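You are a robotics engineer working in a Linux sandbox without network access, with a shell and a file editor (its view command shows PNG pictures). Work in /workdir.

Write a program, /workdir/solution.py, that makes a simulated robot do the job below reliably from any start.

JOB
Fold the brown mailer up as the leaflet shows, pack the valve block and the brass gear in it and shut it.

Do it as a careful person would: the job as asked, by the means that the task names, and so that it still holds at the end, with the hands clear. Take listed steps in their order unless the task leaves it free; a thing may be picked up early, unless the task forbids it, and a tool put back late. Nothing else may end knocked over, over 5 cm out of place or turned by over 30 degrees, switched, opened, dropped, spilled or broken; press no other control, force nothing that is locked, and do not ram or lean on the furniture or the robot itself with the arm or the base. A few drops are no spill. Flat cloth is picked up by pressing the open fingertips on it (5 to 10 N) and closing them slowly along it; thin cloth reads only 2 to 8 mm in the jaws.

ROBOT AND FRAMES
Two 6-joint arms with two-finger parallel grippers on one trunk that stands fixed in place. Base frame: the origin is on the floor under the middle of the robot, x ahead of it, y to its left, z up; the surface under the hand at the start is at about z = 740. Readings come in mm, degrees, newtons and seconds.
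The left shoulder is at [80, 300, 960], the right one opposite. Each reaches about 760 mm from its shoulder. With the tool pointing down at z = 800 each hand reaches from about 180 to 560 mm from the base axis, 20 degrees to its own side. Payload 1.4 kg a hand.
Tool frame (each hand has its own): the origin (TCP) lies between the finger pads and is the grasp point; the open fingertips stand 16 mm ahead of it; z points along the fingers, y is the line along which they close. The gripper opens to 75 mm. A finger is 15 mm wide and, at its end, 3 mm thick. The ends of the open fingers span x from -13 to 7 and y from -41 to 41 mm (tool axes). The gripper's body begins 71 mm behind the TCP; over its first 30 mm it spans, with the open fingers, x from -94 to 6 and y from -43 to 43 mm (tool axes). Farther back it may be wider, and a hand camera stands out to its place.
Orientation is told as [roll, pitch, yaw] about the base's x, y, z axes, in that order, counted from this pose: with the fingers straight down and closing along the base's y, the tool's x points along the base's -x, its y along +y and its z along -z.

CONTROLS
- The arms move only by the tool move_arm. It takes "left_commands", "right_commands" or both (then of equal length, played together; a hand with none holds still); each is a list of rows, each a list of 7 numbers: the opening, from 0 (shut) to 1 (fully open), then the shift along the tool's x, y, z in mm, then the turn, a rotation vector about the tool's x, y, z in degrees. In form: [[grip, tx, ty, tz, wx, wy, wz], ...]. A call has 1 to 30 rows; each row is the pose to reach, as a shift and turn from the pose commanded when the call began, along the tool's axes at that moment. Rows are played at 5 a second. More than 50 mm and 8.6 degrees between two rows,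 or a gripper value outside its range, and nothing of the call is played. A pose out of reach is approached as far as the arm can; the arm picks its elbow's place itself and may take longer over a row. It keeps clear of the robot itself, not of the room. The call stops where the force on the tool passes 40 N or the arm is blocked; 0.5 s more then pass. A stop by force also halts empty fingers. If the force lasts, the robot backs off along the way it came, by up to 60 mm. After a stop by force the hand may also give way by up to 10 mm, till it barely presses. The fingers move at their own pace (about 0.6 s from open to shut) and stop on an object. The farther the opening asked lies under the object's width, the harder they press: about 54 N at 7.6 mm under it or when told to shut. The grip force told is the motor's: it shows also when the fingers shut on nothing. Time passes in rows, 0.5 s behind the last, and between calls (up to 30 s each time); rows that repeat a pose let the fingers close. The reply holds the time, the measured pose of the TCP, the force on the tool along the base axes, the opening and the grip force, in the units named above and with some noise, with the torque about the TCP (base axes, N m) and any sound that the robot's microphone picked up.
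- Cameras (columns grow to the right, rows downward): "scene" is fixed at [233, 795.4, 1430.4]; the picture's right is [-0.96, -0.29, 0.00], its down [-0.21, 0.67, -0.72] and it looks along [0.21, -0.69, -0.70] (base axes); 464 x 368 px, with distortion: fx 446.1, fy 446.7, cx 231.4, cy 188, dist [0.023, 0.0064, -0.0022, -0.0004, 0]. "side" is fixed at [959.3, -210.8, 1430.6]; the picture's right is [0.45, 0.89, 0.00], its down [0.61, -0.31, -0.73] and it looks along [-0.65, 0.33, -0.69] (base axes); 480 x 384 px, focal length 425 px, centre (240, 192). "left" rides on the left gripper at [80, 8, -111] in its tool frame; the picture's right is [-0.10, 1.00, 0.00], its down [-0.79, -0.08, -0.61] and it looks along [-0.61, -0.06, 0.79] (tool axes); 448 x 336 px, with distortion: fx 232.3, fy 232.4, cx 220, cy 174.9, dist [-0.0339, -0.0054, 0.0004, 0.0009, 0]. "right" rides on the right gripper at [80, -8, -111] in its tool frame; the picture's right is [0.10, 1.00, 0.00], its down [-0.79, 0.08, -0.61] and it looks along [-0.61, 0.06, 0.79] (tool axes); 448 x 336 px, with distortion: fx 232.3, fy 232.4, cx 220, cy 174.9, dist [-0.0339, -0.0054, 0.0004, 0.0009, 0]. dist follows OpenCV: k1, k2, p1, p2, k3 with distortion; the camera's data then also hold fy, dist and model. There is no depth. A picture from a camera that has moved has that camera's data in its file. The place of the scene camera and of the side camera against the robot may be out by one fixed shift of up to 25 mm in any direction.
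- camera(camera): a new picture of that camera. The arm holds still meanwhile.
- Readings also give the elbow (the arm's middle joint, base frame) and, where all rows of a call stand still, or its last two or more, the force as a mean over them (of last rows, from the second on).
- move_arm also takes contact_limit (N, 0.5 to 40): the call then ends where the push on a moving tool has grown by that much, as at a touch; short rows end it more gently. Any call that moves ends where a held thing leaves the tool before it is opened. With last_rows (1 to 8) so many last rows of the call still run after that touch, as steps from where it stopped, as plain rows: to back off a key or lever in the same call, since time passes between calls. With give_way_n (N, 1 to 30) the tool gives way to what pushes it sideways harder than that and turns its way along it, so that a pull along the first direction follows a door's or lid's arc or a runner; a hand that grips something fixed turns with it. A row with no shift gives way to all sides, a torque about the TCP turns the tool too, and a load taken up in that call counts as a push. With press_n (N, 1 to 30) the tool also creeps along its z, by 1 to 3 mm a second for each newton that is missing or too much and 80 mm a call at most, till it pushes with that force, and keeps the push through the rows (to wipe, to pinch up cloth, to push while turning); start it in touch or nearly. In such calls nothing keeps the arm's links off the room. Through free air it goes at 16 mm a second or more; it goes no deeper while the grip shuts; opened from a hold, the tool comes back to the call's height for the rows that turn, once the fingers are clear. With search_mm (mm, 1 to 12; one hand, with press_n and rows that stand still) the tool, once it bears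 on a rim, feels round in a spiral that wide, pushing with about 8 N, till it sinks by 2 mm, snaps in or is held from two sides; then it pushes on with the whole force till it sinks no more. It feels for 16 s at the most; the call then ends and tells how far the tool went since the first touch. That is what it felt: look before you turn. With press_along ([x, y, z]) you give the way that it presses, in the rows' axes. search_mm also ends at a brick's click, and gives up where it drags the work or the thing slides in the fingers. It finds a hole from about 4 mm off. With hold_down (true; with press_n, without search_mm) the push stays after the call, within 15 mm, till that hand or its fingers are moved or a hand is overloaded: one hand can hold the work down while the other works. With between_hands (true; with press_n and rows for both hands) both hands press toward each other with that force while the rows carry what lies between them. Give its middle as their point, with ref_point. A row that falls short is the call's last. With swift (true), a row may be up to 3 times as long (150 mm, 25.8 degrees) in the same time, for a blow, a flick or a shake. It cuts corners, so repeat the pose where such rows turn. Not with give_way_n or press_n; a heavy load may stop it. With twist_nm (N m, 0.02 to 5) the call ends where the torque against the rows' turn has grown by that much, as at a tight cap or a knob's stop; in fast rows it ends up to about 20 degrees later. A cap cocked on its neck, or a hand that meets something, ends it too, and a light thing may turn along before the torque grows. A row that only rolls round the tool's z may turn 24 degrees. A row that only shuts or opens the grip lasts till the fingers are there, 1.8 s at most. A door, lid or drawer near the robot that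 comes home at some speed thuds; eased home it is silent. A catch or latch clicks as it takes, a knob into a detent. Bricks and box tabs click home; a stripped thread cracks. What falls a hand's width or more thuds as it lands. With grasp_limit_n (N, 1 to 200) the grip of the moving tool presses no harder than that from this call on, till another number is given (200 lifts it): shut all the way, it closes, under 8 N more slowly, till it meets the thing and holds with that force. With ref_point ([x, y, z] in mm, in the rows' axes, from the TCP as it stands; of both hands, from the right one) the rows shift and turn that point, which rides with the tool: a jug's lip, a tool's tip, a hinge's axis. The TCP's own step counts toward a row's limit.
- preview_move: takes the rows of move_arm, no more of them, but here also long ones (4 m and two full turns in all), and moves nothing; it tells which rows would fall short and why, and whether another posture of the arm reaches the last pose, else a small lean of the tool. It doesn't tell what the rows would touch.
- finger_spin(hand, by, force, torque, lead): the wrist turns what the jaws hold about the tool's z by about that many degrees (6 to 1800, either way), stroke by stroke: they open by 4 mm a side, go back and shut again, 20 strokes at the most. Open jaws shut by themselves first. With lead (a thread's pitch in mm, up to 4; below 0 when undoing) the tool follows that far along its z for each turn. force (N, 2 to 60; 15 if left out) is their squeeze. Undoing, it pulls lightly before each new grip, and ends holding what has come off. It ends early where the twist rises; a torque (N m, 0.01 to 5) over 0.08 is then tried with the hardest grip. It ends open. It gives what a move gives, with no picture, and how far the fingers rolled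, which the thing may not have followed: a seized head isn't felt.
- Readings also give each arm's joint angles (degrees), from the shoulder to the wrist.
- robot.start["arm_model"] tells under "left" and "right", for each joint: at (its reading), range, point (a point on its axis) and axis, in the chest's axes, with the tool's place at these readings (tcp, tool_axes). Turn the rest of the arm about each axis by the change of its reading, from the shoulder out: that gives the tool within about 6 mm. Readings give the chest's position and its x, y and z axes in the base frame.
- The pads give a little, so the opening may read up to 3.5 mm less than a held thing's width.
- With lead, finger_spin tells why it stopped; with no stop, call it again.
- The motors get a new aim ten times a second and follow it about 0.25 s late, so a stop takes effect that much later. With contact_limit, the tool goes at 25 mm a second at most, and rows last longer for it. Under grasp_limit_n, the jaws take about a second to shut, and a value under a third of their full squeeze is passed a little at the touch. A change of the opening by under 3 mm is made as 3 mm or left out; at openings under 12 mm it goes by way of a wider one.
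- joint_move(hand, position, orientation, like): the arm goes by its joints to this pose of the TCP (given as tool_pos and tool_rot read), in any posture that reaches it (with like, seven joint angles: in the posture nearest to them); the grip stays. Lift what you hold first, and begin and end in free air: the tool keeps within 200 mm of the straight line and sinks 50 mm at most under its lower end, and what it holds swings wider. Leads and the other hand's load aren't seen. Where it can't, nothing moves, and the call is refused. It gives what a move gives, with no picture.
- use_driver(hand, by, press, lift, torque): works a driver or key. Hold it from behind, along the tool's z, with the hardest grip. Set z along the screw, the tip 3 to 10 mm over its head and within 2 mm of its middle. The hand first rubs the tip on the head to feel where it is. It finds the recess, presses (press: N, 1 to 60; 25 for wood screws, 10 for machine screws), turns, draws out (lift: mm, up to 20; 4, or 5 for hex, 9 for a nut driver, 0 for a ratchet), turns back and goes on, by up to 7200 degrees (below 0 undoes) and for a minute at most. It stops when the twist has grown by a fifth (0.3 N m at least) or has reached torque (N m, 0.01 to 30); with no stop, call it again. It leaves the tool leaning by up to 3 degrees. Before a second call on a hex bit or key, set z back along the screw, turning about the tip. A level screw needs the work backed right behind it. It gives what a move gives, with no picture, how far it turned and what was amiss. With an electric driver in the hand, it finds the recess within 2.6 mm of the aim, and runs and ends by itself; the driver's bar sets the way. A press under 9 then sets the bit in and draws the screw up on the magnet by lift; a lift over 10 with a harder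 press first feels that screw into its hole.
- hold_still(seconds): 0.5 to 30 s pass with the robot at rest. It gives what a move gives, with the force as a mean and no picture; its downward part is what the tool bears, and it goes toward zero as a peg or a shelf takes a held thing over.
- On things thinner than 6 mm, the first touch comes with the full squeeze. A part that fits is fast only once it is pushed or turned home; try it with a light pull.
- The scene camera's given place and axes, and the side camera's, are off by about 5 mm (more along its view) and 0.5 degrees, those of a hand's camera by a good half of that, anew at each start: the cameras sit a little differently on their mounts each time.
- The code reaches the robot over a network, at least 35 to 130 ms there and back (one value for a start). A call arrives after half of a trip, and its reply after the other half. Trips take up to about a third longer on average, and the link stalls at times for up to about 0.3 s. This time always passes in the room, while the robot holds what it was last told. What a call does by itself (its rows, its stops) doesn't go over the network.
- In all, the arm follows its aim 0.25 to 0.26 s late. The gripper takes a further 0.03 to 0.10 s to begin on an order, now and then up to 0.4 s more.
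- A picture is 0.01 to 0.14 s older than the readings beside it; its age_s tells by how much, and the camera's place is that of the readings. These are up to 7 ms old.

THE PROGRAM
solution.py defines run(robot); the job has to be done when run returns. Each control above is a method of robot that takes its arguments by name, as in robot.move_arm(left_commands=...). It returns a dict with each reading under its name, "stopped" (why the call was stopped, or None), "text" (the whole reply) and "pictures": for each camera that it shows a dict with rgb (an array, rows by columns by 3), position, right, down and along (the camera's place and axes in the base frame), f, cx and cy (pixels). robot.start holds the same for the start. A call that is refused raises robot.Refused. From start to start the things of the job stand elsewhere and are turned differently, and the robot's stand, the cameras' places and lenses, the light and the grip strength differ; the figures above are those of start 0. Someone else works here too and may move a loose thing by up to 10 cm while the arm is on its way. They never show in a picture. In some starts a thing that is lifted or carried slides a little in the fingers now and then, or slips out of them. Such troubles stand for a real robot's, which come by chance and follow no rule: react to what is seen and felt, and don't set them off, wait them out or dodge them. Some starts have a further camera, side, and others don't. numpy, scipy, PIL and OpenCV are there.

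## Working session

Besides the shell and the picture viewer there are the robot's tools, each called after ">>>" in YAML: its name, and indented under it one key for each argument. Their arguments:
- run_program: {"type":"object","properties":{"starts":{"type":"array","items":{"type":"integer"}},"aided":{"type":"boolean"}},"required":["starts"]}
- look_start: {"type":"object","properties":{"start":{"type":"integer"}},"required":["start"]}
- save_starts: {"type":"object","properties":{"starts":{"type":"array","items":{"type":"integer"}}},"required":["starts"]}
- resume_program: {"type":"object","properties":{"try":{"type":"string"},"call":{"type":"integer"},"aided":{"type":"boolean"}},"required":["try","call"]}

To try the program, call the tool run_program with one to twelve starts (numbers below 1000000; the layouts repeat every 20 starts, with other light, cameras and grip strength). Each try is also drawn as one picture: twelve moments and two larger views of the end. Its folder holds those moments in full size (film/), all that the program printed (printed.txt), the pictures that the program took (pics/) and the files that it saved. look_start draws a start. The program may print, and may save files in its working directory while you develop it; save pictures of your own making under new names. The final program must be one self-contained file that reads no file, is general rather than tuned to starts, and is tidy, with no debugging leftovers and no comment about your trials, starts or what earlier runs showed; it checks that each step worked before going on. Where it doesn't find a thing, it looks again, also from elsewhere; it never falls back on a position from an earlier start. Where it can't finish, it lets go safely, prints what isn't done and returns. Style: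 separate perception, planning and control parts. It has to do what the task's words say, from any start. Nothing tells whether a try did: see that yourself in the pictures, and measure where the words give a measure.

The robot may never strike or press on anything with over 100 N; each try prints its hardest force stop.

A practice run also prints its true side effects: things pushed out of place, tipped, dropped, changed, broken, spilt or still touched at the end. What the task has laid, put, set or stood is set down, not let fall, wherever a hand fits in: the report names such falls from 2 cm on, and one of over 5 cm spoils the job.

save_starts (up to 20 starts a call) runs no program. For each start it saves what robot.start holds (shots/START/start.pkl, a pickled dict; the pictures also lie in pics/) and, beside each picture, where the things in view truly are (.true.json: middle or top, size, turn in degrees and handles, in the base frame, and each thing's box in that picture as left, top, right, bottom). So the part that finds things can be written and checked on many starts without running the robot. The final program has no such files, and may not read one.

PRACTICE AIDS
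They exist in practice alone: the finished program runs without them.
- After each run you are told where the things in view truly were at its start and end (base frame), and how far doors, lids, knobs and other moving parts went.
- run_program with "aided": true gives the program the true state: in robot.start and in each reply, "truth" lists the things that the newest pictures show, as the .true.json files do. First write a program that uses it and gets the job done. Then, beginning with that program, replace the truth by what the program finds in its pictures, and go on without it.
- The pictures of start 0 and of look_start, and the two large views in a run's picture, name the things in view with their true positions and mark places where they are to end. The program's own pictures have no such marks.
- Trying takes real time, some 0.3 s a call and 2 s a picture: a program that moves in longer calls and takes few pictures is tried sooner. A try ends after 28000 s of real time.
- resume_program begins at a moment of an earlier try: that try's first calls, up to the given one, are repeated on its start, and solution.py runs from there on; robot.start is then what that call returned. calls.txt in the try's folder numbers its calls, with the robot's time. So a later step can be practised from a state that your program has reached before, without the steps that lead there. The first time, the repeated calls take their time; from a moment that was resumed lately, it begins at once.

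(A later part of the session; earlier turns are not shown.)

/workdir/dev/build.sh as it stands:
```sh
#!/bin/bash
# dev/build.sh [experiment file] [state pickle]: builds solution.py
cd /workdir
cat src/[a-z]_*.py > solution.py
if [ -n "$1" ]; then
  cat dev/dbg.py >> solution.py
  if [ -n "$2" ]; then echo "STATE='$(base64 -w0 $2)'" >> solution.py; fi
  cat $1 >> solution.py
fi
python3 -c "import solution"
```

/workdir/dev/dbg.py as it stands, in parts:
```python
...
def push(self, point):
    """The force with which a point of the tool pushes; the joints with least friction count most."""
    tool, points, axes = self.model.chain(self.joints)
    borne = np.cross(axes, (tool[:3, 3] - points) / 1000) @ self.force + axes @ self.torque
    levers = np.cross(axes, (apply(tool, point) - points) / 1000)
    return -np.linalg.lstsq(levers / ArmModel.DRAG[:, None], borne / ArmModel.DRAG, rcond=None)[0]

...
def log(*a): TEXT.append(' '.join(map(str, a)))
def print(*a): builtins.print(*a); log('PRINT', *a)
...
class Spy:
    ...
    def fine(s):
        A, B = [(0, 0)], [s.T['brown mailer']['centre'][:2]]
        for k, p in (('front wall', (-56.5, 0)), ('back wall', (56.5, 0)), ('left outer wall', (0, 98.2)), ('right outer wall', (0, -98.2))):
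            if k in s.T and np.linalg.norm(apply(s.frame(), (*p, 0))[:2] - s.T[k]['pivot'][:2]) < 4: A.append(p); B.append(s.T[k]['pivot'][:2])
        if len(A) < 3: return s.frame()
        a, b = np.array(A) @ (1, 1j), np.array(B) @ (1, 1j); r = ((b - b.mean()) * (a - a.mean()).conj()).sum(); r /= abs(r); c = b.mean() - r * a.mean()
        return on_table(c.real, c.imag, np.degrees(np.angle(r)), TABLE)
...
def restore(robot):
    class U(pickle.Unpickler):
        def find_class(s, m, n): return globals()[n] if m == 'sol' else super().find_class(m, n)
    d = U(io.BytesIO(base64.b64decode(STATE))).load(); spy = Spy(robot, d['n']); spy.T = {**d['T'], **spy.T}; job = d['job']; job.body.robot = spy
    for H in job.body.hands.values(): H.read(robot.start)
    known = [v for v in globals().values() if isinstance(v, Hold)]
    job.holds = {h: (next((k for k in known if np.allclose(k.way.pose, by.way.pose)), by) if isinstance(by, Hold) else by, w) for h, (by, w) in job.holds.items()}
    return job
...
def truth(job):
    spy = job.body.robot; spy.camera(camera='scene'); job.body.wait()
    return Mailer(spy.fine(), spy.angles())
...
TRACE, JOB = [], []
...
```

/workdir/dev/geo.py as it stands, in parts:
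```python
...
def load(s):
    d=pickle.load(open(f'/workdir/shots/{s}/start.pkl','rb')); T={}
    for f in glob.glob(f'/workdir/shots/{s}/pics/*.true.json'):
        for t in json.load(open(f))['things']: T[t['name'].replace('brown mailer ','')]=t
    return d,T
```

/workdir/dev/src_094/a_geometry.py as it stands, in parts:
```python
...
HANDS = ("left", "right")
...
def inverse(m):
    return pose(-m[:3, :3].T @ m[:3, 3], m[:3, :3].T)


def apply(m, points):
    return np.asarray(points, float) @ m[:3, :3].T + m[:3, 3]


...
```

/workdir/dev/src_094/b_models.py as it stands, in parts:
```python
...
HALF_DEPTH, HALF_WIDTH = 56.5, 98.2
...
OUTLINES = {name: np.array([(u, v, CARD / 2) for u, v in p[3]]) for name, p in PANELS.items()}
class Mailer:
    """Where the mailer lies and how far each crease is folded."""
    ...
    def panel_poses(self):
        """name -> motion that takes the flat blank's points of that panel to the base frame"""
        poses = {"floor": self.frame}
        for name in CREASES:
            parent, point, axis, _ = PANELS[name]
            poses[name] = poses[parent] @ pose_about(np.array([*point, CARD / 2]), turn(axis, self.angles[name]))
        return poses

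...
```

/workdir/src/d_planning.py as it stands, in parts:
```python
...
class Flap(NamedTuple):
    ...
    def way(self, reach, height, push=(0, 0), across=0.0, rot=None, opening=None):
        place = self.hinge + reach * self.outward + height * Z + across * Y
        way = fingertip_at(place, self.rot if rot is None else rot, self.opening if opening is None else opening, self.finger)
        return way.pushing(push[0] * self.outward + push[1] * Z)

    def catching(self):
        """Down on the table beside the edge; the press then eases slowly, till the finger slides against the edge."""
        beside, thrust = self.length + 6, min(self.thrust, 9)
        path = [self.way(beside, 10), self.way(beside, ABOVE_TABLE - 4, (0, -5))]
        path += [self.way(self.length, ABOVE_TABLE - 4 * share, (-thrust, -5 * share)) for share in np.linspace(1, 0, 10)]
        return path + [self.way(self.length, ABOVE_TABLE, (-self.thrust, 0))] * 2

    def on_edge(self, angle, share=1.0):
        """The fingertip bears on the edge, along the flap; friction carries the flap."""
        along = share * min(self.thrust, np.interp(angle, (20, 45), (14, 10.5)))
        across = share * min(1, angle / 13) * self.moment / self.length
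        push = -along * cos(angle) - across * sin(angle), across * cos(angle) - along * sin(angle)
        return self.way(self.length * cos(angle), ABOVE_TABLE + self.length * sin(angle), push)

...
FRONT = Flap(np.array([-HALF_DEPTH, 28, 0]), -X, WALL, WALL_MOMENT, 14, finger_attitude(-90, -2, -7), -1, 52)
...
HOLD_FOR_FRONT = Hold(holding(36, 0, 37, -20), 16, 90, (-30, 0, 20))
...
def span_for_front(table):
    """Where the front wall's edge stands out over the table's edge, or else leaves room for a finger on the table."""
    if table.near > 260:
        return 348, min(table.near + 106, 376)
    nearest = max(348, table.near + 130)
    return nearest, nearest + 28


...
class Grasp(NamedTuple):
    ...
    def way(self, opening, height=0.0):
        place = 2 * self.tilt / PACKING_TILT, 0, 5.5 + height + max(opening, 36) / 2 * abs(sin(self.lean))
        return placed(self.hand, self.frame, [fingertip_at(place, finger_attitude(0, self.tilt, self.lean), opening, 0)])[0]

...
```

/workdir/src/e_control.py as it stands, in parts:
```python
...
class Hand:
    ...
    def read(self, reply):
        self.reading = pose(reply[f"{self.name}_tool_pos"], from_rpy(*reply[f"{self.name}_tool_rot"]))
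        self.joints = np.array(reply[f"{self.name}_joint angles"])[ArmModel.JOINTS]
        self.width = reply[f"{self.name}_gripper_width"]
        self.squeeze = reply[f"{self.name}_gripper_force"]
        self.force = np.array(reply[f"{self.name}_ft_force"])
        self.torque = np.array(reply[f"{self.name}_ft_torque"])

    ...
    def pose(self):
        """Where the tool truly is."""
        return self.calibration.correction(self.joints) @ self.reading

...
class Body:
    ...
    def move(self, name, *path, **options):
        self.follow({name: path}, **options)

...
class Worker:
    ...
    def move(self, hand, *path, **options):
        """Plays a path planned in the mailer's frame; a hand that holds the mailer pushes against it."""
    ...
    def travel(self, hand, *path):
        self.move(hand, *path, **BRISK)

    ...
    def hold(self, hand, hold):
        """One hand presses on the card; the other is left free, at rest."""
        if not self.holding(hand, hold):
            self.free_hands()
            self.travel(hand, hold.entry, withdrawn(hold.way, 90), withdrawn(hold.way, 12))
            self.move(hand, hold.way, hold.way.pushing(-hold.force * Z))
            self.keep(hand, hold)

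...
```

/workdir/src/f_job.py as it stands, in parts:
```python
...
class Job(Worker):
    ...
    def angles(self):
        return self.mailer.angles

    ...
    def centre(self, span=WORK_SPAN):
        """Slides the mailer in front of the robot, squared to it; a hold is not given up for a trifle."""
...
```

>>> run_program:
  starts: [4,3,19,15]
  aided: true

```text
start 4: the program ran to its end; ended at 413 s after 220 calls; force stops 0; side effects: none; picture: runs/098_start4/film.png
truly, at the start (base frame, mm): brown mailer middle [257.0, 134.0, 741.0], turned -85.0 degrees; valve block middle [409.0, 345.0, 748.0], turned -142.0 degrees; brown mailer inside top [261.0, 134.0, 743.0], turned -85.0 degrees; brass gear middle [310.0, -195.0, 748.0], turned 54.0 degrees; brown mailer right outer wall middle [268.0, 4.0, 741.0], turned to -0.0 degrees (shut 90.0, open 0.0); brown mailer right wall top middle [271.0, -30.0, 741.0], turned to 0.0 degrees (shut 90.0, open 0.0); brown mailer right inner wall middle [274.0, -64.0, 741.0], turned to 0.0 degrees (shut 90.0, open 0.0); brown mailer right back ear middle [354.0, 22.0, 741.0], turned to 0.0 degrees (shut 90.0, open 0.0); brown mailer right front ear middle [181.0, 7.0, 741.0], turned to -0.0 degrees (shut 90.0, open 0.0); brown mailer left inner wall middle [240.0, 332.0, 741.0], turned to 0.0 degrees (shut 90.0, open 0.0); brown mailer left wall top middle [243.0, 298.0, 741.0], turned to 0.0 degrees (shut 90.0, open 0.0); brown mailer left outer wall middle [246.0, 263.0, 741.0], turned to -0.0 degrees (shut 90.0, open 0.0); brown mailer left back ear middle [333.0, 261.0, 741.0], turned to 0.0 degrees (shut 90.0, open 0.0); brown mailer back wall middle [345.0, 141.0, 741.0], turned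 to -0.0 degrees (shut 90.0, open 0.0); brown mailer front wall middle [170.0, 126.0, 741.0], turned to 0.0 degrees (shut 90.0, open 0.0); brown mailer right lid wing middle [441.0, 39.0, 741.0], turned to 0.0 degrees (shut 90.0, open 0.0)
truly, at the end (base frame, mm): brown mailer middle [359.0, 0.0, 742.0], turned -90.0 degrees; valve block middle [432.0, 393.0, 748.0], turned 180.0 degrees; brown mailer inside top [363.0, 0.0, 743.0], turned -90.0 degrees; brass gear middle [424.0, -394.0, 748.0], turned -6.0 degrees; brown mailer left inner wall middle [359.0, 199.0, 743.0], turned to 0.9 degrees (shut 90.0, open 0.0); brown mailer right inner wall middle [359.0, -199.0, 742.0], turned to 0.4 degrees (shut 90.0, open 0.0); brown mailer right wall top middle [359.0, -165.0, 742.0], turned to 0.5 degrees (shut 90.0, open 0.0); brown mailer left wall top middle [359.0, 165.0, 742.0], turned to 1.0 degrees (shut 90.0, open 0.0); brown mailer right front ear middle [288.0, -116.0, 771.0], turned to -32.4 degrees (shut 90.0, open 0.0); brown mailer left front ear middle [288.0, 116.0, 771.0], turned to -32.4 degrees (shut 90.0, open 0.0); brown mailer right outer wall middle [359.0, -130.0, 742.0], turned to 0.0 degrees (shut 90.0, open 0.0); brown mailer left outer wall middle [359.0, 130.0, 742.0], turned to 0.0 degrees (shut 90.0, open 0.0); brown mailer left back ear middle [432.0, 117.0, 769.0], turned to 29.1 degrees (shut 90.0, open 0.0); brown mailer right back ear middle [440.0, -120.0, 759.0], turned to 0.3 degrees (shut 90.0, open 0.0); brown mailer left lid wing middle [510.0, 110.0, 812.0], turned to 0.0 degrees (shut 90.0, open 0.0); brown mailer right lid wing middle [511.0, -110.0, 812.0], turned to 0.3 degrees (shut 90.0, open 0.0)
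truly, parts that move: brown mailer right outer wall turns from 90 (shut) to 0 (open) degrees: -0 at the start, -0 to 0.7 on the way, 0 at the end; brown mailer right wall top turns from 90 (shut) to 0 (open) degrees: 0 at the start, 0 to 0.6 on the way, 0.5 at the end; brown mailer right inner wall turns from 90 (shut) to 0 (open) degrees: 0 at the start, 0 to 0.5 on the way, 0.4 at the end; brown mailer right back ear turns from 90 (shut) to 0 (open) degrees: 0 at the start, 0 to 0.3 on the way, 0.3 at the end; brown mailer right front ear turns from 90 (shut) to 0 (open) degrees: -0 at the start, -67.7 to 0.4 on the way, -32.4 at the end; brown mailer left inner wall turns from 90 (shut) to 0 (open) degrees: 0 at the start, 0 to 0.9 on the way, 0.9 at the end; brown mailer left wall top turns from 90 (shut) to 0 (open) degrees: 0 at the start, 0 to 1 on the way, 1 at the end; brown mailer left outer wall turns from 90 (shut) to 0 (open) degrees: -0 at the start, -0 to 0.7 on the way, 0 at the end
358.8 0.0 y0.0 t0 F=89? B=36? lfe=-32 lbe=29 rfe=-32

start 3: the program ran to its end; ended at 384 s after 208 calls; force stops 0; side effects: none; picture: runs/098_start3/film.png
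truly, at the start (base frame, mm): brown mailer middle [256.0, 134.0, 741.0], turned -90.0 degrees; valve block middle [368.0, 377.0, 748.0], turned -47.0 degrees; brown mailer inside top [260.0, 134.0, 743.0], turned -90.0 degrees; brass gear middle [369.0, -213.0, 748.0], turned -121.0 degrees; brown mailer right wall top middle [257.0, -30.0, 741.0], turned to 0.0 degrees (shut 90.0, open 0.0); brown mailer right inner wall middle [257.0, -65.0, 741.0], turned to 0.0 degrees (shut 90.0, open 0.0); brown mailer right outer wall middle [257.0, 4.0, 741.0], turned to -0.0 degrees (shut 90.0, open 0.0); brown mailer right back ear middle [344.0, 15.0, 741.0], turned to 0.0 degrees (shut 90.0, open 0.0); brown mailer right front ear middle [170.0, 14.0, 741.0], turned to -0.0 degrees (shut 90.0, open 0.0); brown mailer right lid wing middle [432.0, 25.0, 741.0], turned to 0.0 degrees (shut 90.0, open 0.0); brown mailer left back ear middle [343.0, 255.0, 741.0], turned to 0.0 degrees (shut 90.0, open 0.0); brown mailer left outer wall middle [256.0, 264.0, 741.0], turned to -0.0 degrees (shut 90.0, open 0.0); brown mailer back wall middle [345.0, 135.0, 741.0], turned to -0.0 degrees (shut 90.0, open 0.0); brown mailer left wall top middle [256.0, 299.0, 741.0], turned to 0.0 degrees (shut 90.0, open 0.0); brown mailer front wall middle [169.0, 134.0, 741.0], turned to 0.0 degrees (shut 90.0, open 0.0); brown mailer left inner wall middle [256.0, 334.0, 741.0], turned to 0.0 degrees (shut 90.0, open 0.0)
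truly, at the end (base frame, mm): brown mailer middle [362.0, 1.0, 742.0], turned -90.0 degrees; valve block middle [427.0, 396.0, 748.0], turned 1.0 degrees; brown mailer inside top [366.0, 1.0, 743.0], turned -90.0 degrees; brass gear middle [429.0, -396.0, 748.0], turned -166.0 degrees; brown mailer left inner wall middle [360.0, 200.0, 742.0], turned to 0.2 degrees (shut 90.0, open 0.0); brown mailer right inner wall middle [363.0, -198.0, 742.0], turned to 0.7 degrees (shut 90.0, open 0.0); brown mailer left wall top middle [361.0, 166.0, 742.0], turned to 0.3 degrees (shut 90.0, open 0.0); brown mailer right wall top middle [363.0, -164.0, 742.0], turned to 0.8 degrees (shut 90.0, open 0.0); brown mailer left front ear middle [290.0, 116.0, 771.0], turned to -33.3 degrees (shut 90.0, open 0.0); brown mailer right front ear middle [292.0, -115.0, 771.0], turned to -33.3 degrees (shut 90.0, open 0.0); brown mailer left outer wall middle [361.0, 131.0, 742.0], turned to 0.0 degrees (shut 90.0, open 0.0); brown mailer right outer wall middle [363.0, -129.0, 742.0], turned to 0.0 degrees (shut 90.0, open 0.0); brown mailer left back ear middle [436.0, 118.0, 768.0], turned to 28.6 degrees (shut 90.0, open 0.0); brown mailer right back ear middle [444.0, -119.0, 759.0], turned to 0.3 degrees (shut 90.0, open 0.0); brown mailer left lid wing middle [515.0, 112.0, 808.0], turned to 0.4 degrees (shut 90.0, open 0.0); brown mailer right lid wing middle [517.0, -108.0, 808.0], turned to 0.2 degrees (shut 90.0, open 0.0)
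truly, parts that move: brown mailer right wall top turns from 90 (shut) to 0 (open) degrees: 0 at the start, 0 to 0.8 on the way, 0.8 at the end; brown mailer right inner wall turns from 90 (shut) to 0 (open) degrees: 0 at the start, 0 to 0.7 on the way, 0.7 at the end; brown mailer right outer wall turns from 90 (shut) to 0 (open) degrees: -0 at the start, -0 to 1.1 on the way, 0 at the end; brown mailer right back ear turns from 90 (shut) to 0 (open) degrees: 0 at the start, 0 to 0.3 on the way, 0.3 at the end; brown mailer right front ear turns from 90 (shut) to 0 (open) degrees: -0 at the start, -69.2 to 0.3 on the way, -33.3 at the end; brown mailer right lid wing turns from 90 (shut) to 0 (open) degrees: 0 at the start, 0 to 0.2 on the way, 0.2 at the end; brown mailer left back ear turns from 90 (shut) to 0 (open) degrees: 0 at the start, 0 to 61.3 on the way, 28.6 at the end; brown mailer left outer wall turns from 90 (shut) to 0 (open) degrees: -0 at the start, -0 to 0.9 on the way, 0 at the end
361.8 0.8 y0.6 t0 F=89? B=34? lfe=-33 lbe=29 rfe=-33

start 19: the program ran to its end; ended at 605 s after 324 calls; force stops 1, the hardest at 40 N; side effects: none; picture: runs/098_start19/film.png
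truly, at the start (base frame, mm): brown mailer middle [403.0, 180.0, 741.0], turned -122.0 degrees; valve block middle [593.0, 418.0, 748.0], turned -155.0 degrees; brown mailer inside top [407.0, 178.0, 743.0], turned -122.0 degrees; brass gear middle [548.0, -106.0, 748.0], turned -42.0 degrees; brown mailer front wall middle [329.0, 227.0, 741.0], turned to 0.0 degrees (shut 90.0, open 0.0); brown mailer left front ear middle [393.0, 328.0, 741.0], turned to -0.0 degrees (shut 90.0, open 0.0); brown mailer right front ear middle [266.0, 124.0, 741.0], turned to -0.0 degrees (shut 90.0, open 0.0); brown mailer left outer wall middle [472.0, 291.0, 741.0], turned to -0.0 degrees (shut 90.0, open 0.0); brown mailer left wall top middle [490.0, 321.0, 741.0], turned to 0.0 degrees (shut 90.0, open 0.0); brown mailer right outer wall middle [335.0, 70.0, 741.0], turned to -0.0 degrees (shut 90.0, open 0.0); brown mailer left inner wall middle [508.0, 350.0, 741.0], turned to 0.0 degrees (shut 90.0, open 0.0); brown mailer right wall top middle [316.0, 40.0, 741.0], turned to 0.0 degrees (shut 90.0, open 0.0); brown mailer back wall middle [478.0, 134.0, 741.0], turned to -0.0 degrees (shut 90.0, open 0.0); brown mailer left back ear middle [540.0, 237.0, 741.0], turned to 0.0 degrees (shut 90.0, open 0.0); brown mailer right inner wall middle [298.0, 11.0, 741.0], turned to 0.0 degrees (shut 90.0, open 0.0); brown mailer right back ear middle [414.0, 33.0, 741.0], turned to 0.0 degrees (shut 90.0, open 0.0)
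truly, at the end (base frame, mm): brown mailer middle [339.0, 1.0, 767.0], turned -90.0 degrees; valve block middle [593.0, 418.0, 748.0], turned -155.0 degrees; brown mailer inside top [343.0, 2.0, 766.0], turned -90.0 degrees; brass gear middle [427.0, -396.0, 748.0], turned -58.0 degrees; brown mailer right inner wall middle [341.0, -198.0, 768.0], turned to 0.0 degrees (shut 90.0, open 0.0); brown mailer left inner wall middle [338.0, 201.0, 767.0], turned to 0.3 degrees (shut 90.0, open 0.0); brown mailer right wall top middle [340.0, -163.0, 767.0], turned to 0.1 degrees (shut 90.0, open 0.0); brown mailer left wall top middle [338.0, 166.0, 767.0], turned to 0.4 degrees (shut 90.0, open 0.0); brown mailer right front ear middle [262.0, -119.0, 805.0], turned to 0.1 degrees (shut 90.0, open 0.0); brown mailer left front ear middle [260.0, 121.0, 805.0], turned to 0.0 degrees (shut 90.0, open 0.0); brown mailer right outer wall middle [340.0, -129.0, 767.0], turned to 0.7 degrees (shut 90.0, open 0.0); brown mailer left outer wall middle [338.0, 131.0, 767.0], turned to 0.1 degrees (shut 90.0, open 0.0); brown mailer left back ear middle [419.0, 119.0, 754.0], turned to 28.7 degrees (shut 90.0, open 0.0); brown mailer right back ear middle [421.0, -118.0, 742.0], turned to 0.0 degrees (shut 90.0, open 0.0); brown mailer front wall middle [260.0, 1.0, 805.0], turned to 0.0 degrees (shut 90.0, open 0.0); brown mailer left lid wing middle [507.0, 113.0, 742.0], turned to 0.0 degrees (shut 90.0, open 0.0)
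truly, parts that move: brown mailer front wall turns from 90 (shut) to 0 (open) degrees: 0 at the start, 0 to 0 on the way, 0 at the end; brown mailer left front ear turns from 90 (shut) to 0 (open) degrees: -0 at the start, -0 to -0 on the way, 0 at the end; brown mailer right front ear turns from 90 (shut) to 0 (open) degrees: -0 at the start, -0 to 0.1 on the way, 0.1 at the end; brown mailer left outer wall turns from 90 (shut) to 0 (open) degrees: -0 at the start, -0 to 0.8 on the way, 0.1 at the end; brown mailer left wall top turns from 90 (shut) to 0 (open) degrees: 0 at the start, 0 to 0.7 on the way, 0.4 at the end; brown mailer right outer wall turns from 90 (shut) to 0 (open) degrees: -0 at the start, -0 to 0.7 on the way, 0.7 at the end; brown mailer left inner wall turns from 90 (shut) to 0 (open) degrees: 0 at the start, 0 to 0.6 on the way, 0.3 at the end; brown mailer right wall top turns from 90 (shut) to 0 (open) degrees: 0 at the start, 0 to 0.3 on the way, 0.1 at the end
raising the back wall: stopped in row 16 (left hand): the force on the tool passed its limit at 40 N (the readings are from after the stop); the commanded pose is now the measured one
STOPPED 2 the mailer was lost from sight
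339.0 1.3 y0.6 t26 B=27? lbe=29

start 15: the program ran to its end; ended at 426 s after 233 calls; force stops 0; side effects: none; picture: runs/098_start15/film.png
truly, at the start (base frame, mm): brown mailer middle [385.0, 164.0, 741.0], turned -119.0 degrees; valve block middle [617.0, 371.0, 748.0], turned -82.0 degrees; brown mailer inside top [389.0, 162.0, 743.0], turned -119.0 degrees; brass gear middle [583.0, -223.0, 748.0], turned -127.0 degrees; brown mailer left front ear middle [367.0, 311.0, 741.0], turned to -0.0 degrees (shut 90.0, open 0.0); brown mailer front wall middle [308.0, 207.0, 741.0], turned to 0.0 degrees (shut 90.0, open 0.0); brown mailer left inner wall middle [481.0, 339.0, 741.0], turned to 0.0 degrees (shut 90.0, open 0.0); brown mailer left wall top middle [465.0, 309.0, 741.0], turned to 0.0 degrees (shut 90.0, open 0.0); brown mailer left outer wall middle [448.0, 278.0, 741.0], turned to -0.0 degrees (shut 90.0, open 0.0)
truly, at the end (base frame, mm): brown mailer middle [366.0, 2.0, 742.0], turned -90.0 degrees; valve block middle [326.0, 392.0, 748.0], turned -1.0 degrees; brown mailer inside top [370.0, 2.0, 743.0], turned -90.0 degrees; brass gear middle [428.0, -392.0, 748.0], turned -141.0 degrees; brown mailer left inner wall middle [368.0, 201.0, 742.0], turned to 0.6 degrees (shut 90.0, open 0.0); brown mailer right inner wall middle [365.0, -197.0, 742.0], turned to 0.4 degrees (shut 90.0, open 0.0); brown mailer left wall top middle [368.0, 167.0, 742.0], turned to 0.7 degrees (shut 90.0, open 0.0); brown mailer left front ear middle [296.0, 119.0, 771.0], turned to -32.2 degrees (shut 90.0, open 0.0); brown mailer right wall top middle [365.0, -163.0, 742.0], turned to 0.5 degrees (shut 90.0, open 0.0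); brown mailer right front ear middle [295.0, -113.0, 771.0], turned to -32.2 degrees (shut 90.0, open 0.0); brown mailer left outer wall middle [367.0, 132.0, 742.0], turned to 0.0 degrees (shut 90.0, open 0.0); brown mailer right outer wall middle [366.0, -128.0, 742.0], turned to 0.0 degrees (shut 90.0, open 0.0); brown mailer left back ear middle [440.0, 119.0, 770.0], turned to 29.6 degrees (shut 90.0, open 0.0); brown mailer right back ear middle [446.0, -118.0, 760.0], turned to 0.0 degrees (shut 90.0, open 0.0); brown mailer left lid wing middle [518.0, 112.0, 813.0], turned to 0.0 degrees (shut 90.0, open 0.0); brown mailer right lid wing middle [517.0, -109.0, 813.0], turned to -0.0 degrees (shut 90.0, open 0.0)
truly, parts that move: brown mailer left front ear turns from 90 (shut) to 0 (open) degrees: -0 at the start, -65.4 to -0 on the way, -32.2 at the end; brown mailer front wall turns from 90 (shut) to 0 (open) degrees: 0 at the start, 0 to 157.7 on the way, 88.1 at the end; brown mailer left inner wall turns from 90 (shut) to 0 (open) degrees: 0 at the start, 0 to 0.7 on the way, 0.6 at the end; brown mailer left wall top turns from 90 (shut) to 0 (open) degrees: 0 at the start, 0 to 0.8 on the way, 0.7 at the end; brown mailer left outer wall turns from 90 (shut) to 0 (open) degrees: -0 at the start, -0 to 0.5 on the way, 0 at the end; brown mailer right front ear turns from 90 (shut) to 0 (open) degrees: -0 at the start, -65.4 to -0 on the way, -32.2 at the end; brown mailer left back ear turns from 90 (shut) to 0 (open) degrees: 0 at the start, 0 to 57.1 on the way, 29.6 at the end; brown mailer back wall turns from 90 (shut) to 0 (open) degrees: -0 at the start, -0 to 91.5 on the way, 37 at the end
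366.4 2.4 y-0.3 t0 F=88? B=37? lfe=-32 lbe=30 rfe=-32
```

```bash
cd /workdir && cat > dev/se.sh <<'E'
#!/bin/bash
# dev/se.sh RUN from to: true states at each look
for d in /workdir/runs/$1_start*; do echo -n "${d##*start}: "; sed -n "/=== $2 /,/=== $3 /p" $d/log.txt | grep SEE | sed 's/|.*//; s/.* t[0-9]* / /; s/ [lr]fe=[-0-9?]*//g; s/?//g' | tr '\n' ';'; echo; done
E
chmod +x dev/se.sh; dev/se.sh 098 2 4; for s in 4 19; do grep "lift_by_ear\|lift_edge" runs/098_start$s/trace.txt | sed 's/ | r at[^>]*F=/ | F=/' | cut -c1-130 | sed -n '6,15p'; done
```

```text
15:   ; lbe=26 ; B=19 lbe=30 ; B=40 lbe=30 ; B=40 lbe=30 ; B=37 lbe=30 ; F=4 B=37 lbe=30 ; F=39 B=37 lbe=30 ; F=88 B=37 lbe=30 ;
19:   ; lbe=27 ; B=17 lbe=29 ; B=17 lbe=29 ; B=17 lbe=29 ; B=22 lbe=29 ; B=22 lbe=29 ; B=24 lbe=29 ; B=24 lbe=29 ; B=25 lbe=29 ; B=25 lbe=29 ; B=26 lbe=29 ; B=26 lbe=29 ; B=27 lbe=29 ; B=27 lbe=29 ; B=27 lbe=29 ;
3:   ; lbe=29 ; B=19 lbe=29 ; B=40 lbe=29 ; B=40 lbe=29 ; B=34 lbe=29 ; F=35 B=34 lbe=29 ; F=89 B=34 lbe=29 ;
4:   ; lbe=27 ; B=17 lbe=29 ; B=40 lbe=29 ; B=40 lbe=29 ; B=40 lbe=29 ; F=4 B=36 lbe=29 ; F=37 B=36 lbe=29 ; F=89 B=36 lbe=29 ;
113 lift_by_ear:1522 l at=100,131,53 err=-0.6,1.3,-0.3 ff=0,0,0 P=3,0,-1 F=3 w=62 | F=26 w=0 >> 
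114 lift_by_ear:1523 l at=96,111,24 err=-1.0,1.7,5.0 ff=0,0,0 P=1,-8,-9 F=14 w=2 | F=26 w=0 >> lbe=55
115 lift_by_ear:1524 l at=82,111,40 err=6.1,-0.0,2.6 ff=0,0,0 P=3,-3,-7 F=5 w=2 | F=26 w=0 >> x=309 B=20
116 lift_by_ear:1524 l at=84,111,38 err=6.2,-0.1,2.3 ff=0,0,0 P=2,-2,-6 F=5 w=2 | F=26 w=0 >> B=18
117 lift_by_ear:1525 l at=84,111,38 err=-0.8,-0.1,0.8 ff=0,0,0 P=2,-1,-1 F=3 w=62 | F=27 w=0 >> lbe=29
118 lift_by_ear:1526 l at=67,151,93 err=2.2,-0.6,-0.9 ff=0,0,0 P=-2,-0,2 F=3 w=62 | F=25 w=0 >> 
171 lift_edge:1504 l at=-125,28,20 err=-0.4,1.0,0.3 ff=0,0,0 P=2,-3,-1 F=3 w=52 | F=25 w=0 >> 
172 lift_edge:1505 l at=-119,28,2 err=8.0,-0.3,2.3 ff=14,-0,0 P=13,0,4 F=13 w=53 | F=29 w=0 >> F=5
173 lift_edge:1506 l at=-92,28,53 err=43.1,-10.1,2.6 ff=11,-0,-5 P=1,-1,2 F=2 w=52 | F=28 w=0 >> 
174 lift_edge:1507 l at=-124,28,31 err=3.7,1.0,-0.5 ff=0,0,0 P=-2,2,1 F=4 w=52 | F=24 w=0 >> 
93 lift_by_ear:1522 l at=100,131,53 err=-1.0,0.3,0.7 ff=0,0,0 P=5,-1,-0 F=5 w=62 | F=25 w=0 >> 
94 lift_by_ear:1523 l at=96,111,24 err=-1.2,1.6,5.0 ff=0,0,0 P=3,-8,-7 F=12 w=2 | F=26 w=0 >> lbe=55
95 lift_by_ear:1524 l at=82,111,40 err=3.9,-0.2,2.8 ff=0,0,0 P=4,-4,-7 F=8 w=2 | F=28 w=0 >> x=336 B=23
96 lift_by_ear:1524 l at=84,111,38 err=3.9,-0.2,2.6 ff=0,0,0 P=3,-5,-8 F=9 w=2 | F=29 w=0 >> B=20
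97 lift_by_ear:1525 l at=84,111,38 err=4.9,0.8,3.5 ff=0,0,0 P=1,1,0 F=2 w=62 | F=28 w=0 >> lbe=29
98 lift_by_ear:1526 l at=67,151,93 err=5.6,-1.1,-1.5 ff=0,0,0 P=-2,-1,1 F=2 w=62 | F=27 w=0 >> 
143 lift_by_ear:1522 l at=100,131,53 err=-1.2,0.0,-0.3 ff=0,0,0 P=3,-1,-1 F=4 w=62 | F=26 w=0 >> 
144 lift_by_ear:1523 l at=96,111,24 err=0.5,-1.8,0.2 ff=0,0,0 P=0,-1,2 F=4 w=2 | F=25 w=0 >> B=10 lbe=54
145 lift_by_ear:1524 l at=82,111,40 err=0.8,2.5,-1.8 ff=0,0,0 P=2,-0,2 F=5 w=2 | F=26 w=0 >> x=333 yaw=4 B=30
146 lift_by_ear:1524 l at=84,111,38 err=0.7,2.6,-2.0 ff=0,0,0 P=2,0,-0 F=3 w=2 | F=25 w=0 >> B=27
```

```bash
cd /workdir && sed -n "/=== 2 /,\$p" runs/098_start19/log.txt | grep "SEE\|EXTRA" | cut -c1-130 | head -9; grep -h "lift_by_ear:1524" runs/098_start*/log.txt | head; grep "^9[4-9] \|^10[0-9] \|^11[0-2] " runs/098_start19/trace.txt | grep -v "look_from\|rest" | cut -c1-180
```

```text
#77 t=123 SEE0 332.4 9.9 y-1.5 t0  | err [-0.3 -0.2  0.1]  a=0.62 1s
#92 t=156 SEE1 333.8 11.6 y-1.7 t0 lbe=27 | err [-0.8  0.8  0. ]  a=0.63 3s
#106 t=189 SEE2 336.2 11.6 y-2.8 t0 B=17 lbe=29 | err [-0.9  1.2 -0.2]  a=0.64 5s
  #107 EXTRA act:1958>push_lid:1531 {} stopped in row 16 (left hand): the force on the tool passed its limit at 40 N (the readings
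#127 t=230 SEE3 340.0 12.0 y-3.0 t17 B=17? lbe=29 | err [-2.7 -0.1  0.2] B:-1/17 a=0.52 9s
#140 t=252 SEE4 334.7 1.0 y0.9 t17 B=17? lbe=29 | err [-2.5  0.  -0. ] B:-1/17 a=0.55 1s
#156 t=290 SEE5 333.6 2.8 y4.4 t0 B=22 lbe=29 | err [-0.7  2.  -0.2]  a=0.63 5s
#172 t=318 SEE6 339.6 1.1 y0.3 t21 B=22? lbe=29 | err [-4.6 -0.4  0.1] B:-0/22 a=0.53 1s
#188 t=355 SEE7 336.4 3.0 y5.0 t0 B=24 lbe=29 | err [-0.8  2.1  0.1]  a=0.60 4s
  ~128 lift_by_ear:1524 F=4,26 w=2,0 y=16 B=25
  ~129 lift_by_ear:1524 F=4,26 w=2,0 B=22
  ~95 lift_by_ear:1524 F=8,28 w=2,0 x=336 B=23
  ~96 lift_by_ear:1524 F=9,29 w=2,0 B=20
  ~145 lift_by_ear:1524 F=5,26 w=2,0 x=333 yaw=4 B=30
  ~146 lift_by_ear:1524 F=3,25 w=2,0 B=27
  ~177 lift_by_ear:1524 F=4,24 w=2,0 y=3 yaw=5 B=31
  ~178 lift_by_ear:1524 F=5,23 w=2,0 B=28
  ~209 lift_by_ear:1524 F=6,17 w=2,0 y=6 yaw=5 B=32
  ~210 lift_by_ear:1524 F=7,17 w=2,0 B=29
94 lift_by_ear:1523 l at=96,111,24 err=-1.2,1.6,5.0 ff=0,0,0 P=3,-8,-7 F=12 w=2 | r at=14,-18,7 err=-3.8,-5.8,-6.2 ff=0,0,-16 P=4,5,-24 F=26 w=0 >> lbe=55
95 lift_by_ear:1524 l at=82,111,40 err=3.9,-0.2,2.8 ff=0,0,0 P=4,-4,-7 F=8 w=2 | r at=14,-18,7 err=-3.8,-5.2,-7.3 ff=0,0,-16 P=6,7,-26 F=28 w=0 >> x=336 B=23
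96 lift_by_ear:1524 l at=84,111,38 err=3.9,-0.2,2.6 ff=0,0,0 P=3,-5,-8 F=9 w=2 | r at=14,-18,7 err=-3.8,-5.2,-7.3 ff=0,0,-16 P=6,6,-27 F=29 w=0 >> B=20
97 lift_by_ear:1525 l at=84,111,38 err=4.9,0.8,3.5 ff=0,0,0 P=1,1,0 F=2 w=62 | r at=14,-18,7 err=-3.8,-5.2,-7.3 ff=0,0,-16 P=5,7,-26 F=28 w=0 >> lbe=29
98 lift_by_ear:1526 l at=67,151,93 err=5.6,-1.1,-1.5 ff=0,0,0 P=-2,-1,1 F=2 w=62 | r at=14,-18,7 err=-3.8,-5.1,-7.3 ff=0,0,-16 P=4,7,-25 F=27 w=0 >> 
107 push_lid:1531 l at=230,184,16 err=-5.4,5.2,5.7 ff=0,0,0 P=-6,-2,2 F=6 w=0 | r at=12,-18,7 err=0.4,-2.0,-2.4 ff=0,0,-16 P=3,4,-9 F=10 w=0
108 back_off:1466 l at=231,167,14 err=-1.0,0.0,-0.2 ff=0,0,0 P=-4,1,1 F=4 w=0 | r at=13,-20,4 err=0.2,0.5,0.4 ff=0,0,0 P=2,4,-9 F=9 w=0
109 edge_away:1459 l at=231,167,14 err=-1.0,0.0,-0.2 ff=0,0,0 P=-4,1,1 F=4 w=0
110 edge_away:1459 l at=213,231,46 err=-2.2,1.7,0.4 ff=0,0,0 P=6,3,-3 F=8 w=0
111 edge_away:1459 l at=213,231,144 err=-2.7,0.5,-2.3 ff=0,0,0 P=-5,-3,3 F=6 w=0
```

```bash
cd /workdir && sed -n '/^class Mailer/,/^class \(Item\|Arm\)/p' src/b_models.py | head -50; sed -n '/^class Tracker/,$p' src/c_perception.py; cat > /tmp/t.py <<'E'
exec(open('/workdir/dev/load.py').read())
def margin(a):
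    M=Mailer(np.eye(4),a); P=M.panel_poses(); m=0; c=0
    for n,o in OUTLINES.items():
        mo=cv2.moments(o[:,:2].astype(np.float32)); A=abs(mo['m00']); m+=A; c=c+A*apply(P[n],(mo['m10']/mo['m00'],mo['m01']/mo['m00'],1.5))
    c/=m; return f'{HALF_DEPTH-c[0]:.1f}mm {np.degrees(np.arctan2(HALF_DEPTH-c[0],c[2])):.0f}deg'
ears={f'{h} {w} ear':88 for h in HANDS for w in ('front','back')}
for a in ({'back':17},{'back':27},{'back':34},{'back':40},{'back':34,'front':89,'left front ear':-33,'right front ear':-33},{'back':40,'front':89},{'back':42,'front':89,**ears},{'back':55,'front':89}): print(list(a.values())[:3],margin(a))
E
python3 /tmp/t.py
```

```text
class Mailer:
    """Where the mailer lies and how far each crease is folded."""

    def __init__(self, frame, angles=None):
        self.frame = frame
        self.angles = dict.fromkeys(CREASES, 0.0)
        self.angles.update(angles or {})

    def folded(self, angles):
        return Mailer(self.frame, {**self.angles, **angles})

    def moved(self, change):
        """change: u, v and yaw, then, if given, the angle of each crease"""
        angles = {name: self.angles[name] + more for name, more in zip(CREASES, change[3:])}
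        return Mailer(self.frame @ on_table(*change[:3], 0), {**self.angles, **angles})

    def panel_poses(self):
        """name -> motion that takes the flat blank's points of that panel to the base frame"""
        poses = {"floor": self.frame}
        for name in CREASES:
            parent, point, axis, _ = PANELS[name]
            poses[name] = poses[parent] @ pose_about(np.array([*point, CARD / 2]), turn(axis, self.angles[name]))
        return poses

    def stacked(self):
        return np.array(list(self.panel_poses().values()))

    def outlines(self):
        """name -> corners of that panel in the base frame"""
        return {name: apply(m, OUTLINES[name]) for name, m in self.panel_poses().items()}

    def height(self, panel):
        """How far a panel reaches up from the table."""
        return self.outlines()[panel][:, 2].max() - TABLE


def _cuboid(x, y, z):
    return np.array([(a, b, c) for a in x for b in y for c in z], float)


class Item(NamedTuple):
class Tracker:
    """Fits the mailer's place and crease angles to pictures."""

    def __init__(self, views):
        self.views = views

    def cover(self, poses):
        """Pixels of card less pixels of anything else, within the silhouette."""
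        corners = np.vstack([apply(m, outline) for m, outline in zip(poses, OUTLINES.values())])
        ends, total = np.cumsum([len(outline) for outline in OUTLINES.values()]), 0.0
        for view in self.views:
            shape = np.zeros_like(view.hidden)
            for polygon in np.split(np.clip(view.project(corners)[0] * 8, -3e4, 3e4).astype(np.int32), ends[:-1]):
                cv2.fillPoly(shape, [polygon], 1, shift=3)
            total += view.cardness[shape > view.hidden].sum()
        return float(total)

    def evidence(self, poses):
        """For each panel, the pixels of border that should show, and how many of these do."""
        due, shown = np.zeros((2, len(poses)))
        for view in self.views:
            edges = Edges(view, poses)
            if len(edges.index):
                due += np.bincount(EDGE_PANEL[edges.index], edges.length, len(poses))
                shown += np.bincount(EDGE_PANEL[edges.index], edges.length * edges.steps(1.5)[1], len(poses))
        return due, shown

    def score(self, mailer):
        poses = mailer.stacked()
        due, shown = self.evidence(poses)
        return 0.12 * self.cover(poses) + shown.sum() - 0.45 * due.sum()

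    def shifted(self, mailer, steps):
        """Climbs to the place nearby where the silhouette fits best."""
        best = self.cover(mailer.stacked())
        for step in steps:
            for _ in range(10):
                trials = [mailer.moved(step * sign * axis * (1, 1, 0.4)) for axis in np.eye(3) for sign in (1, -1)]
                covers = [self.cover(trial.stacked()) for trial in trials]
                if max(covers) <= best:
                    break
                best, mailer = max(covers), trials[int(np.argmax(covers))]
        return mailer

    def scanned(self, mailer, crease):
        """The mailer with that angle of one crease which fits best."""
        angles = np.r_[mailer.angles[crease], np.arange(-64 if "ear" in crease else -8, 136, 4)]
        return max((mailer.folded({crease: angle}) for angle in angles),
                   key=lambda trial: self.score(trial) - 0.1 * abs(trial.angles[crease] - mailer.angles[crease]))

    def refined(self, mailer, spread):
        """Least squares on the panels' borders; spread tells how far each crease may give."""
        stiffness, moved = 1 / np.r_[20, 20, 10, [spread[name] for name in CREASES]] ** 2, 0
        for reach in (6, 4, 3, 2.5, 2.5):
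            poses = mailer.stacked()
            points = edge_points(poses)
            nudged = np.array([edge_points(mailer.moved(0.1 * change).stacked()) for change in np.eye(len(stiffness))])
            information, pull = np.diag(stiffness), -stiffness * moved
            for view in self.views:
                edges = Edges(view, poses)
                if len(edges.index):
                    offsets, clarity = edges.steps(reach)
                    jac = ((view.project(nudged[:, edges.index])[0] - view.project(points[edges.index])[0]) * edges.normals).sum(2) / 0.1
                    weights = clarity ** 2 * np.where(edges.free, 1, 0.5) * edges.length / (1 + (3 * offsets / reach) ** 2) / 10
                    information, pull = information + (jac * weights) @ jac.T, pull + (jac * weights) @ offsets
            change = np.linalg.solve(information, pull)
            mailer, moved = mailer.moved(change), moved + change
        return mailer

    def fit(self, guesses, loose, spread):
        """The best fit from several guesses; the loose creases may stand at any angle."""
        fits = []
        for mailer in guesses:
            mailer = self.shifted(mailer, (12, 4))
            for _ in range(2):
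                for crease in loose:
                    mailer = self.scanned(mailer, crease)
                mailer = self.refined(mailer, {**spread, **dict.fromkeys(loose, 20)})
            fits.append(mailer)
        return max(fits, key=self.score)

    def agreement(self, mailer):
        """The share of the mailer's borders that shows where it should."""
        due, shown = self.evidence(mailer.stacked())
        return shown.sum() / (due.sum() + 100)
[17] 0.6mm 2deg
[27] 3.5mm 9deg
[34] 6.3mm 13deg
[40] 9.2mm 17deg
[34, 89, -33] 2.6mm 5deg
[40, 89] 4.9mm 8deg
[42, 89, 88] 5.6mm 8deg
[55, 89] 13.7mm 18deg
```

```bash
cd /workdir && grep -h "tilt=" runs/098_start19/log.txt | cut -c1-90 | head -12; grep "tilt=" runs/09[15]_start*/log.txt | cut -c1-110 | head; grep -h "=== 4" -A12 runs/095_start{3,16}/log.txt | grep "B=" | cut -c1-100
```

```text
  ~115 edge_away:1459 F=1,3 w=0,0 x=340 tilt=17
  ~129 slide_blank:1491 F=4,3 w=0,0 x=332 y=1 yaw=1 tilt=7
  ~130 slide_blank:1491 F=2,2 w=0,0 x=335 tilt=17
  ~141 hold:1431 F=3,3 w=0,0 x=332 tilt=0 B=16
  ~161 slide_blank:1491 F=3,3 w=0,0 x=335 y=-1 yaw=0 tilt=8
  ~162 slide_blank:1491 F=2,1 w=0,0 x=339 y=1 tilt=21
  ~173 hold:1431 F=3,2 w=0,0 x=335 tilt=2
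  ~193 slide_blank:1491 F=3,3 w=0,0 y=-0 yaw=0 tilt=8
  ~194 slide_blank:1491 F=2,2 w=0,0 x=338 tilt=23
  ~205 hold:1431 F=3,3 w=0,0 x=337 y=3 tilt=0
  ~225 slide_blank:1491 F=4,3 w=0,0 x=335 y=-1 yaw=1 tilt=7
  ~226 slide_blank:1491 F=2,2 w=0,0 x=340 y=2 tilt=24
runs/091_start13/log.txt:  ~141 slide_blank:1443 F=4,4 w=0,0 x=361 y=0 tilt=5
runs/091_start13/log.txt:  ~142 slide_blank:1443 F=1,1 w=0,0 tilt=0
runs/091_start19/log.txt:  ~122 slide_blank:1443 F=5,5 w=0,0 x=414 y=0 yaw=0 tilt=5
runs/091_start19/log.txt:  ~123 slide_blank:1443 F=2,1 w=0,0 tilt=0
runs/091_start2/log.txt:  ~121 slide_blank:1443 F=4,3 w=0,0 x=360 y=1 tilt=3
runs/091_start2/log.txt:  ~122 slide_blank:1443 F=2,1 w=0,0 tilt=0
runs/091_start3/log.txt:  ~141 slide_blank:1443 F=4,3 w=0,0 x=361 y=0 tilt=4
runs/091_start3/log.txt:  ~142 slide_blank:1443 F=2,2 w=0,0 tilt=0
runs/091_start6/log.txt:  ~140 slide_blank:1443 F=4,4 w=0,0 x=361 y=-1 tilt=3
runs/091_start6/log.txt:  ~141 slide_blank:1443 F=1,1 w=0,0 tilt=0
  ~252 slide_box:1454 F=3,3 w=3,0 x=303 y=-3 B=33
#264 t=473 SEE9 302.8 -2.8 y0.6 t0 F=89? B=33? lfe=-34 lbe=28 rfe=-34 | err [-0.9 -0.3 -0.3]  a=0.61
  ~268 push_lid:1480 F=6,23 w=0,0 B=72 L=4
  ~270 push_lid:1481 F=4,21 w=0,0 B=62 L=2 lbe=20
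  ~271 push_lid:1481 F=3,21 w=0,0 B=58
#227 t=411 SEE8 317.6 0.4 y-0.3 t0 F=88? B=34? lfe=-34 lbe=28 rfe=-34 | err [-0.9 -1.3  0.4] rfe:-29
  ~231 push_lid:1480 F=5,20 w=0,0 B=73 L=4
  ~233 push_lid:1481 F=4,22 w=0,0 B=64 L=2 lbe=18
  ~234 push_lid:1481 F=4,23 w=0,0 B=59
```

```bash
cd /workdir && cat > dev/x43.py <<'E'
FIRST, LAST = 3, 3
def main(robot):
    job = restore(robot); JOB[:] = [job]; job.step = 3; spy = job.body.robot
    job.centre(span_for_front(job.body.table))
    job.hold("right", HOLD_FOR_FRONT); truth(job)
    H = job.body["left"]; flap = FRONT
    job.travel("left", flap.way(flap.length + 6, 55, across=15), flap.way(flap.length + 6, 20))
    job.move("left", *flap.catching(), step=4)
    for a in (0, 4, 8, 10, 12, 14, 16, 18, 20, 23, 26, 30, 35, 40):
        if a: job.move("left", flap.on_edge(a))
        z = apply(inverse(spy.fine()) @ H.pose, H.aim.point); P = H.push(H.aim.point); F = spy.angles()['front']
        loc = apply(inverse(Mailer(np.eye(4), {'front': F}).panel_poses()['front']), z)
        log('TRIAL', a, f"F={F:.1f} tip in wall={loc[0] + 119.2:.1f},{loc[2]:.1f} P={P[0]:.0f},{P[1]:.0f},{P[2]:.0f} L{np.degrees(np.arcsin(H.pose[0, 2])):.0f},{np.degrees(np.arcsin(H.pose[1, 2])):.0f} spin {np.degrees(np.arctan2(H.pose[1, 1], H.pose[0, 1])):.1f} x={spy.fine()[0, 3]:.1f}")
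        if loc[0] > 12: break
E
dev/build.sh dev/x43.py runs/098_start4/s3.pkl; grep "=== 3" runs/098_start{4,15}/log.txt
```

```text
runs/098_start4/log.txt:=== 3 front wall call 139 t=254
runs/098_start15/log.txt:=== 3 front wall call 152 t=265
```

>>> resume_program:
  try: "098_start4"
  call: 139
  aided: true

```text
start 4: the program ran to its end; ended at 330 s after 48 calls; force stops 0; side effects: mailer is still touched; picture: runs/099_start4/film.png
truly, at the start (base frame, mm): brown mailer middle [257.0, 134.0, 741.0], turned -85.0 degrees; valve block middle [409.0, 345.0, 748.0], turned -142.0 degrees; brown mailer inside top [261.0, 134.0, 743.0], turned -85.0 degrees; brass gear middle [310.0, -195.0, 748.0], turned 54.0 degrees; brown mailer right outer wall middle [268.0, 4.0, 741.0], turned to -0.0 degrees (shut 90.0, open 0.0); brown mailer right wall top middle [271.0, -30.0, 741.0], turned to 0.0 degrees (shut 90.0, open 0.0); brown mailer right inner wall middle [274.0, -64.0, 741.0], turned to 0.0 degrees (shut 90.0, open 0.0); brown mailer right back ear middle [354.0, 22.0, 741.0], turned to 0.0 degrees (shut 90.0, open 0.0); brown mailer right front ear middle [181.0, 7.0, 741.0], turned to -0.0 degrees (shut 90.0, open 0.0); brown mailer left inner wall middle [240.0, 332.0, 741.0], turned to 0.0 degrees (shut 90.0, open 0.0); brown mailer left wall top middle [243.0, 298.0, 741.0], turned to 0.0 degrees (shut 90.0, open 0.0); brown mailer left outer wall middle [246.0, 263.0, 741.0], turned to -0.0 degrees (shut 90.0, open 0.0); brown mailer left back ear middle [333.0, 261.0, 741.0], turned to 0.0 degrees (shut 90.0, open 0.0); brown mailer back wall middle [345.0, 141.0, 741.0], turned to -0.0 degrees (shut 90.0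, open 0.0); brown mailer front wall middle [170.0, 126.0, 741.0], turned to 0.0 degrees (shut 90.0, open 0.0); brown mailer right lid wing middle [441.0, 39.0, 741.0], turned to 0.0 degrees (shut 90.0, open 0.0)
truly, at the end (base frame, mm): brown mailer middle [359.0, 0.0, 741.0], turned -90.0 degrees; valve block middle [432.0, 393.0, 748.0], turned 180.0 degrees; brown mailer inside top [363.0, 0.0, 743.0], turned -90.0 degrees; brass gear middle [424.0, -394.0, 748.0], turned -6.0 degrees; brown mailer back wall middle [441.0, 0.0, 760.0], turned to 36.6 degrees (shut 90.0, open 0.0); brown mailer front wall middle [271.0, 0.0, 744.0], turned to 3.8 degrees (shut 90.0, open 0.0); brown mailer right back ear middle [439.0, -120.0, 760.0], turned to 0.3 degrees (shut 90.0, open 0.0); brown mailer lid middle [510.0, 0.0, 812.0], turned to 0.1 degrees (shut 90.0, open 0.0); brown mailer right outer wall middle [358.0, -130.0, 742.0], turned to 0.6 degrees (shut 90.0, open 0.0); brown mailer left back ear middle [432.0, 117.0, 769.0], turned to 29.1 degrees (shut 90.0, open 0.0); brown mailer left front ear middle [272.0, 120.0, 744.0], turned to 0.0 degrees (shut 90.0, open 0.0); brown mailer left outer wall middle [359.0, 130.0, 742.0], turned to 0.4 degrees (shut 90.0, open 0.0); brown mailer right front ear middle [272.0, -120.0, 744.0], turned to 0.3 degrees (shut 90.0, open 0.0); brown mailer right lid wing middle [510.0, -111.0, 812.0], turned to 0.3 degrees (shut 90.0, open 0.0); brown mailer right wall top middle [358.0, -165.0, 742.0], turned to 0.6 degrees (shut 90.0, open 0.0); brown mailer left wall top middle [359.0, 165.0, 742.0], turned to 0.9 degrees (shut 90.0, open 0.0)
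truly, parts that move: brown mailer right outer wall turns from 90 (shut) to 0 (open) degrees: -0 at the start, -0 to 0.7 on the way, 0.6 at the end; brown mailer right wall top turns from 90 (shut) to 0 (open) degrees: 0 at the start, 0 to 0.6 on the way, 0.6 at the end; brown mailer right inner wall turns from 90 (shut) to 0 (open) degrees: 0 at the start, 0 to 0.5 on the way, 0.5 at the end; brown mailer right back ear turns from 90 (shut) to 0 (open) degrees: 0 at the start, 0 to 0.3 on the way, 0.3 at the end; brown mailer right front ear turns from 90 (shut) to 0 (open) degrees: -0 at the start, -0 to 0.4 on the way, 0.3 at the end; brown mailer left inner wall turns from 90 (shut) to 0 (open) degrees: 0 at the start, 0 to 0.8 on the way, 0.8 at the end; brown mailer left wall top turns from 90 (shut) to 0 (open) degrees: 0 at the start, 0 to 0.9 on the way, 0.9 at the end; brown mailer left outer wall turns from 90 (shut) to 0 (open) degrees: -0 at the start, -0 to 0.5 on the way, 0.4 at the end
```

```bash
cd /workdir && grep TRIAL runs/099*/log.txt
```

```text
TRIAL 0 F=5.2 tip in wall=6.7,-0.6 P=15,-1,3 L8,2 spin -1.2 x=359.8
TRIAL 4 F=9.1 tip in wall=7.1,0.4 P=14,0,4 L8,2 spin -1.2 x=359.8
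TRIAL 8 F=14.0 tip in wall=7.0,1.0 P=15,1,5 L8,2 spin -1.4 x=359.8
TRIAL 10 F=16.0 tip in wall=6.7,1.1 P=14,1,4 L8,2 spin -1.5 x=360.2
TRIAL 12 F=18.3 tip in wall=6.7,1.4 P=13,1,3 L8,2 spin -1.7 x=360.2
TRIAL 14 F=20.7 tip in wall=6.6,1.6 P=14,-0,3 L8,2 spin -1.6 x=360.2
TRIAL 16 F=3.8 tip in wall=48.5,28.4 P=-0,0,2 L17,1 spin -3.1 x=359.2
TRIAL 18 F=3.8 tip in wall=57.3,32.1 P=1,0,2 L19,0 spin -3.5 x=358.8
TRIAL 20 F=3.8 tip in wall=58.2,34.0 P=1,0,3 L19,0 spin -3.4 x=358.8
TRIAL 23 F=3.8 tip in wall=58.4,35.2 P=0,1,3 L19,0 spin -3.4 x=358.8
TRIAL 26 F=3.8 tip in wall=59.2,37.6 P=0,1,3 L19,0 spin -3.2 x=358.8
TRIAL 30 F=3.8 tip in wall=59.0,40.0 P=1,1,2 L19,0 spin -3.1 x=358.8
TRIAL 35 F=3.8 tip in wall=61.1,45.0 P=1,-0,3 L19,0 spin -2.8 x=358.6
TRIAL 40 F=3.8 tip in wall=61.2,48.2 P=0,1,4 L18,0 spin -2.7 x=358.6
```

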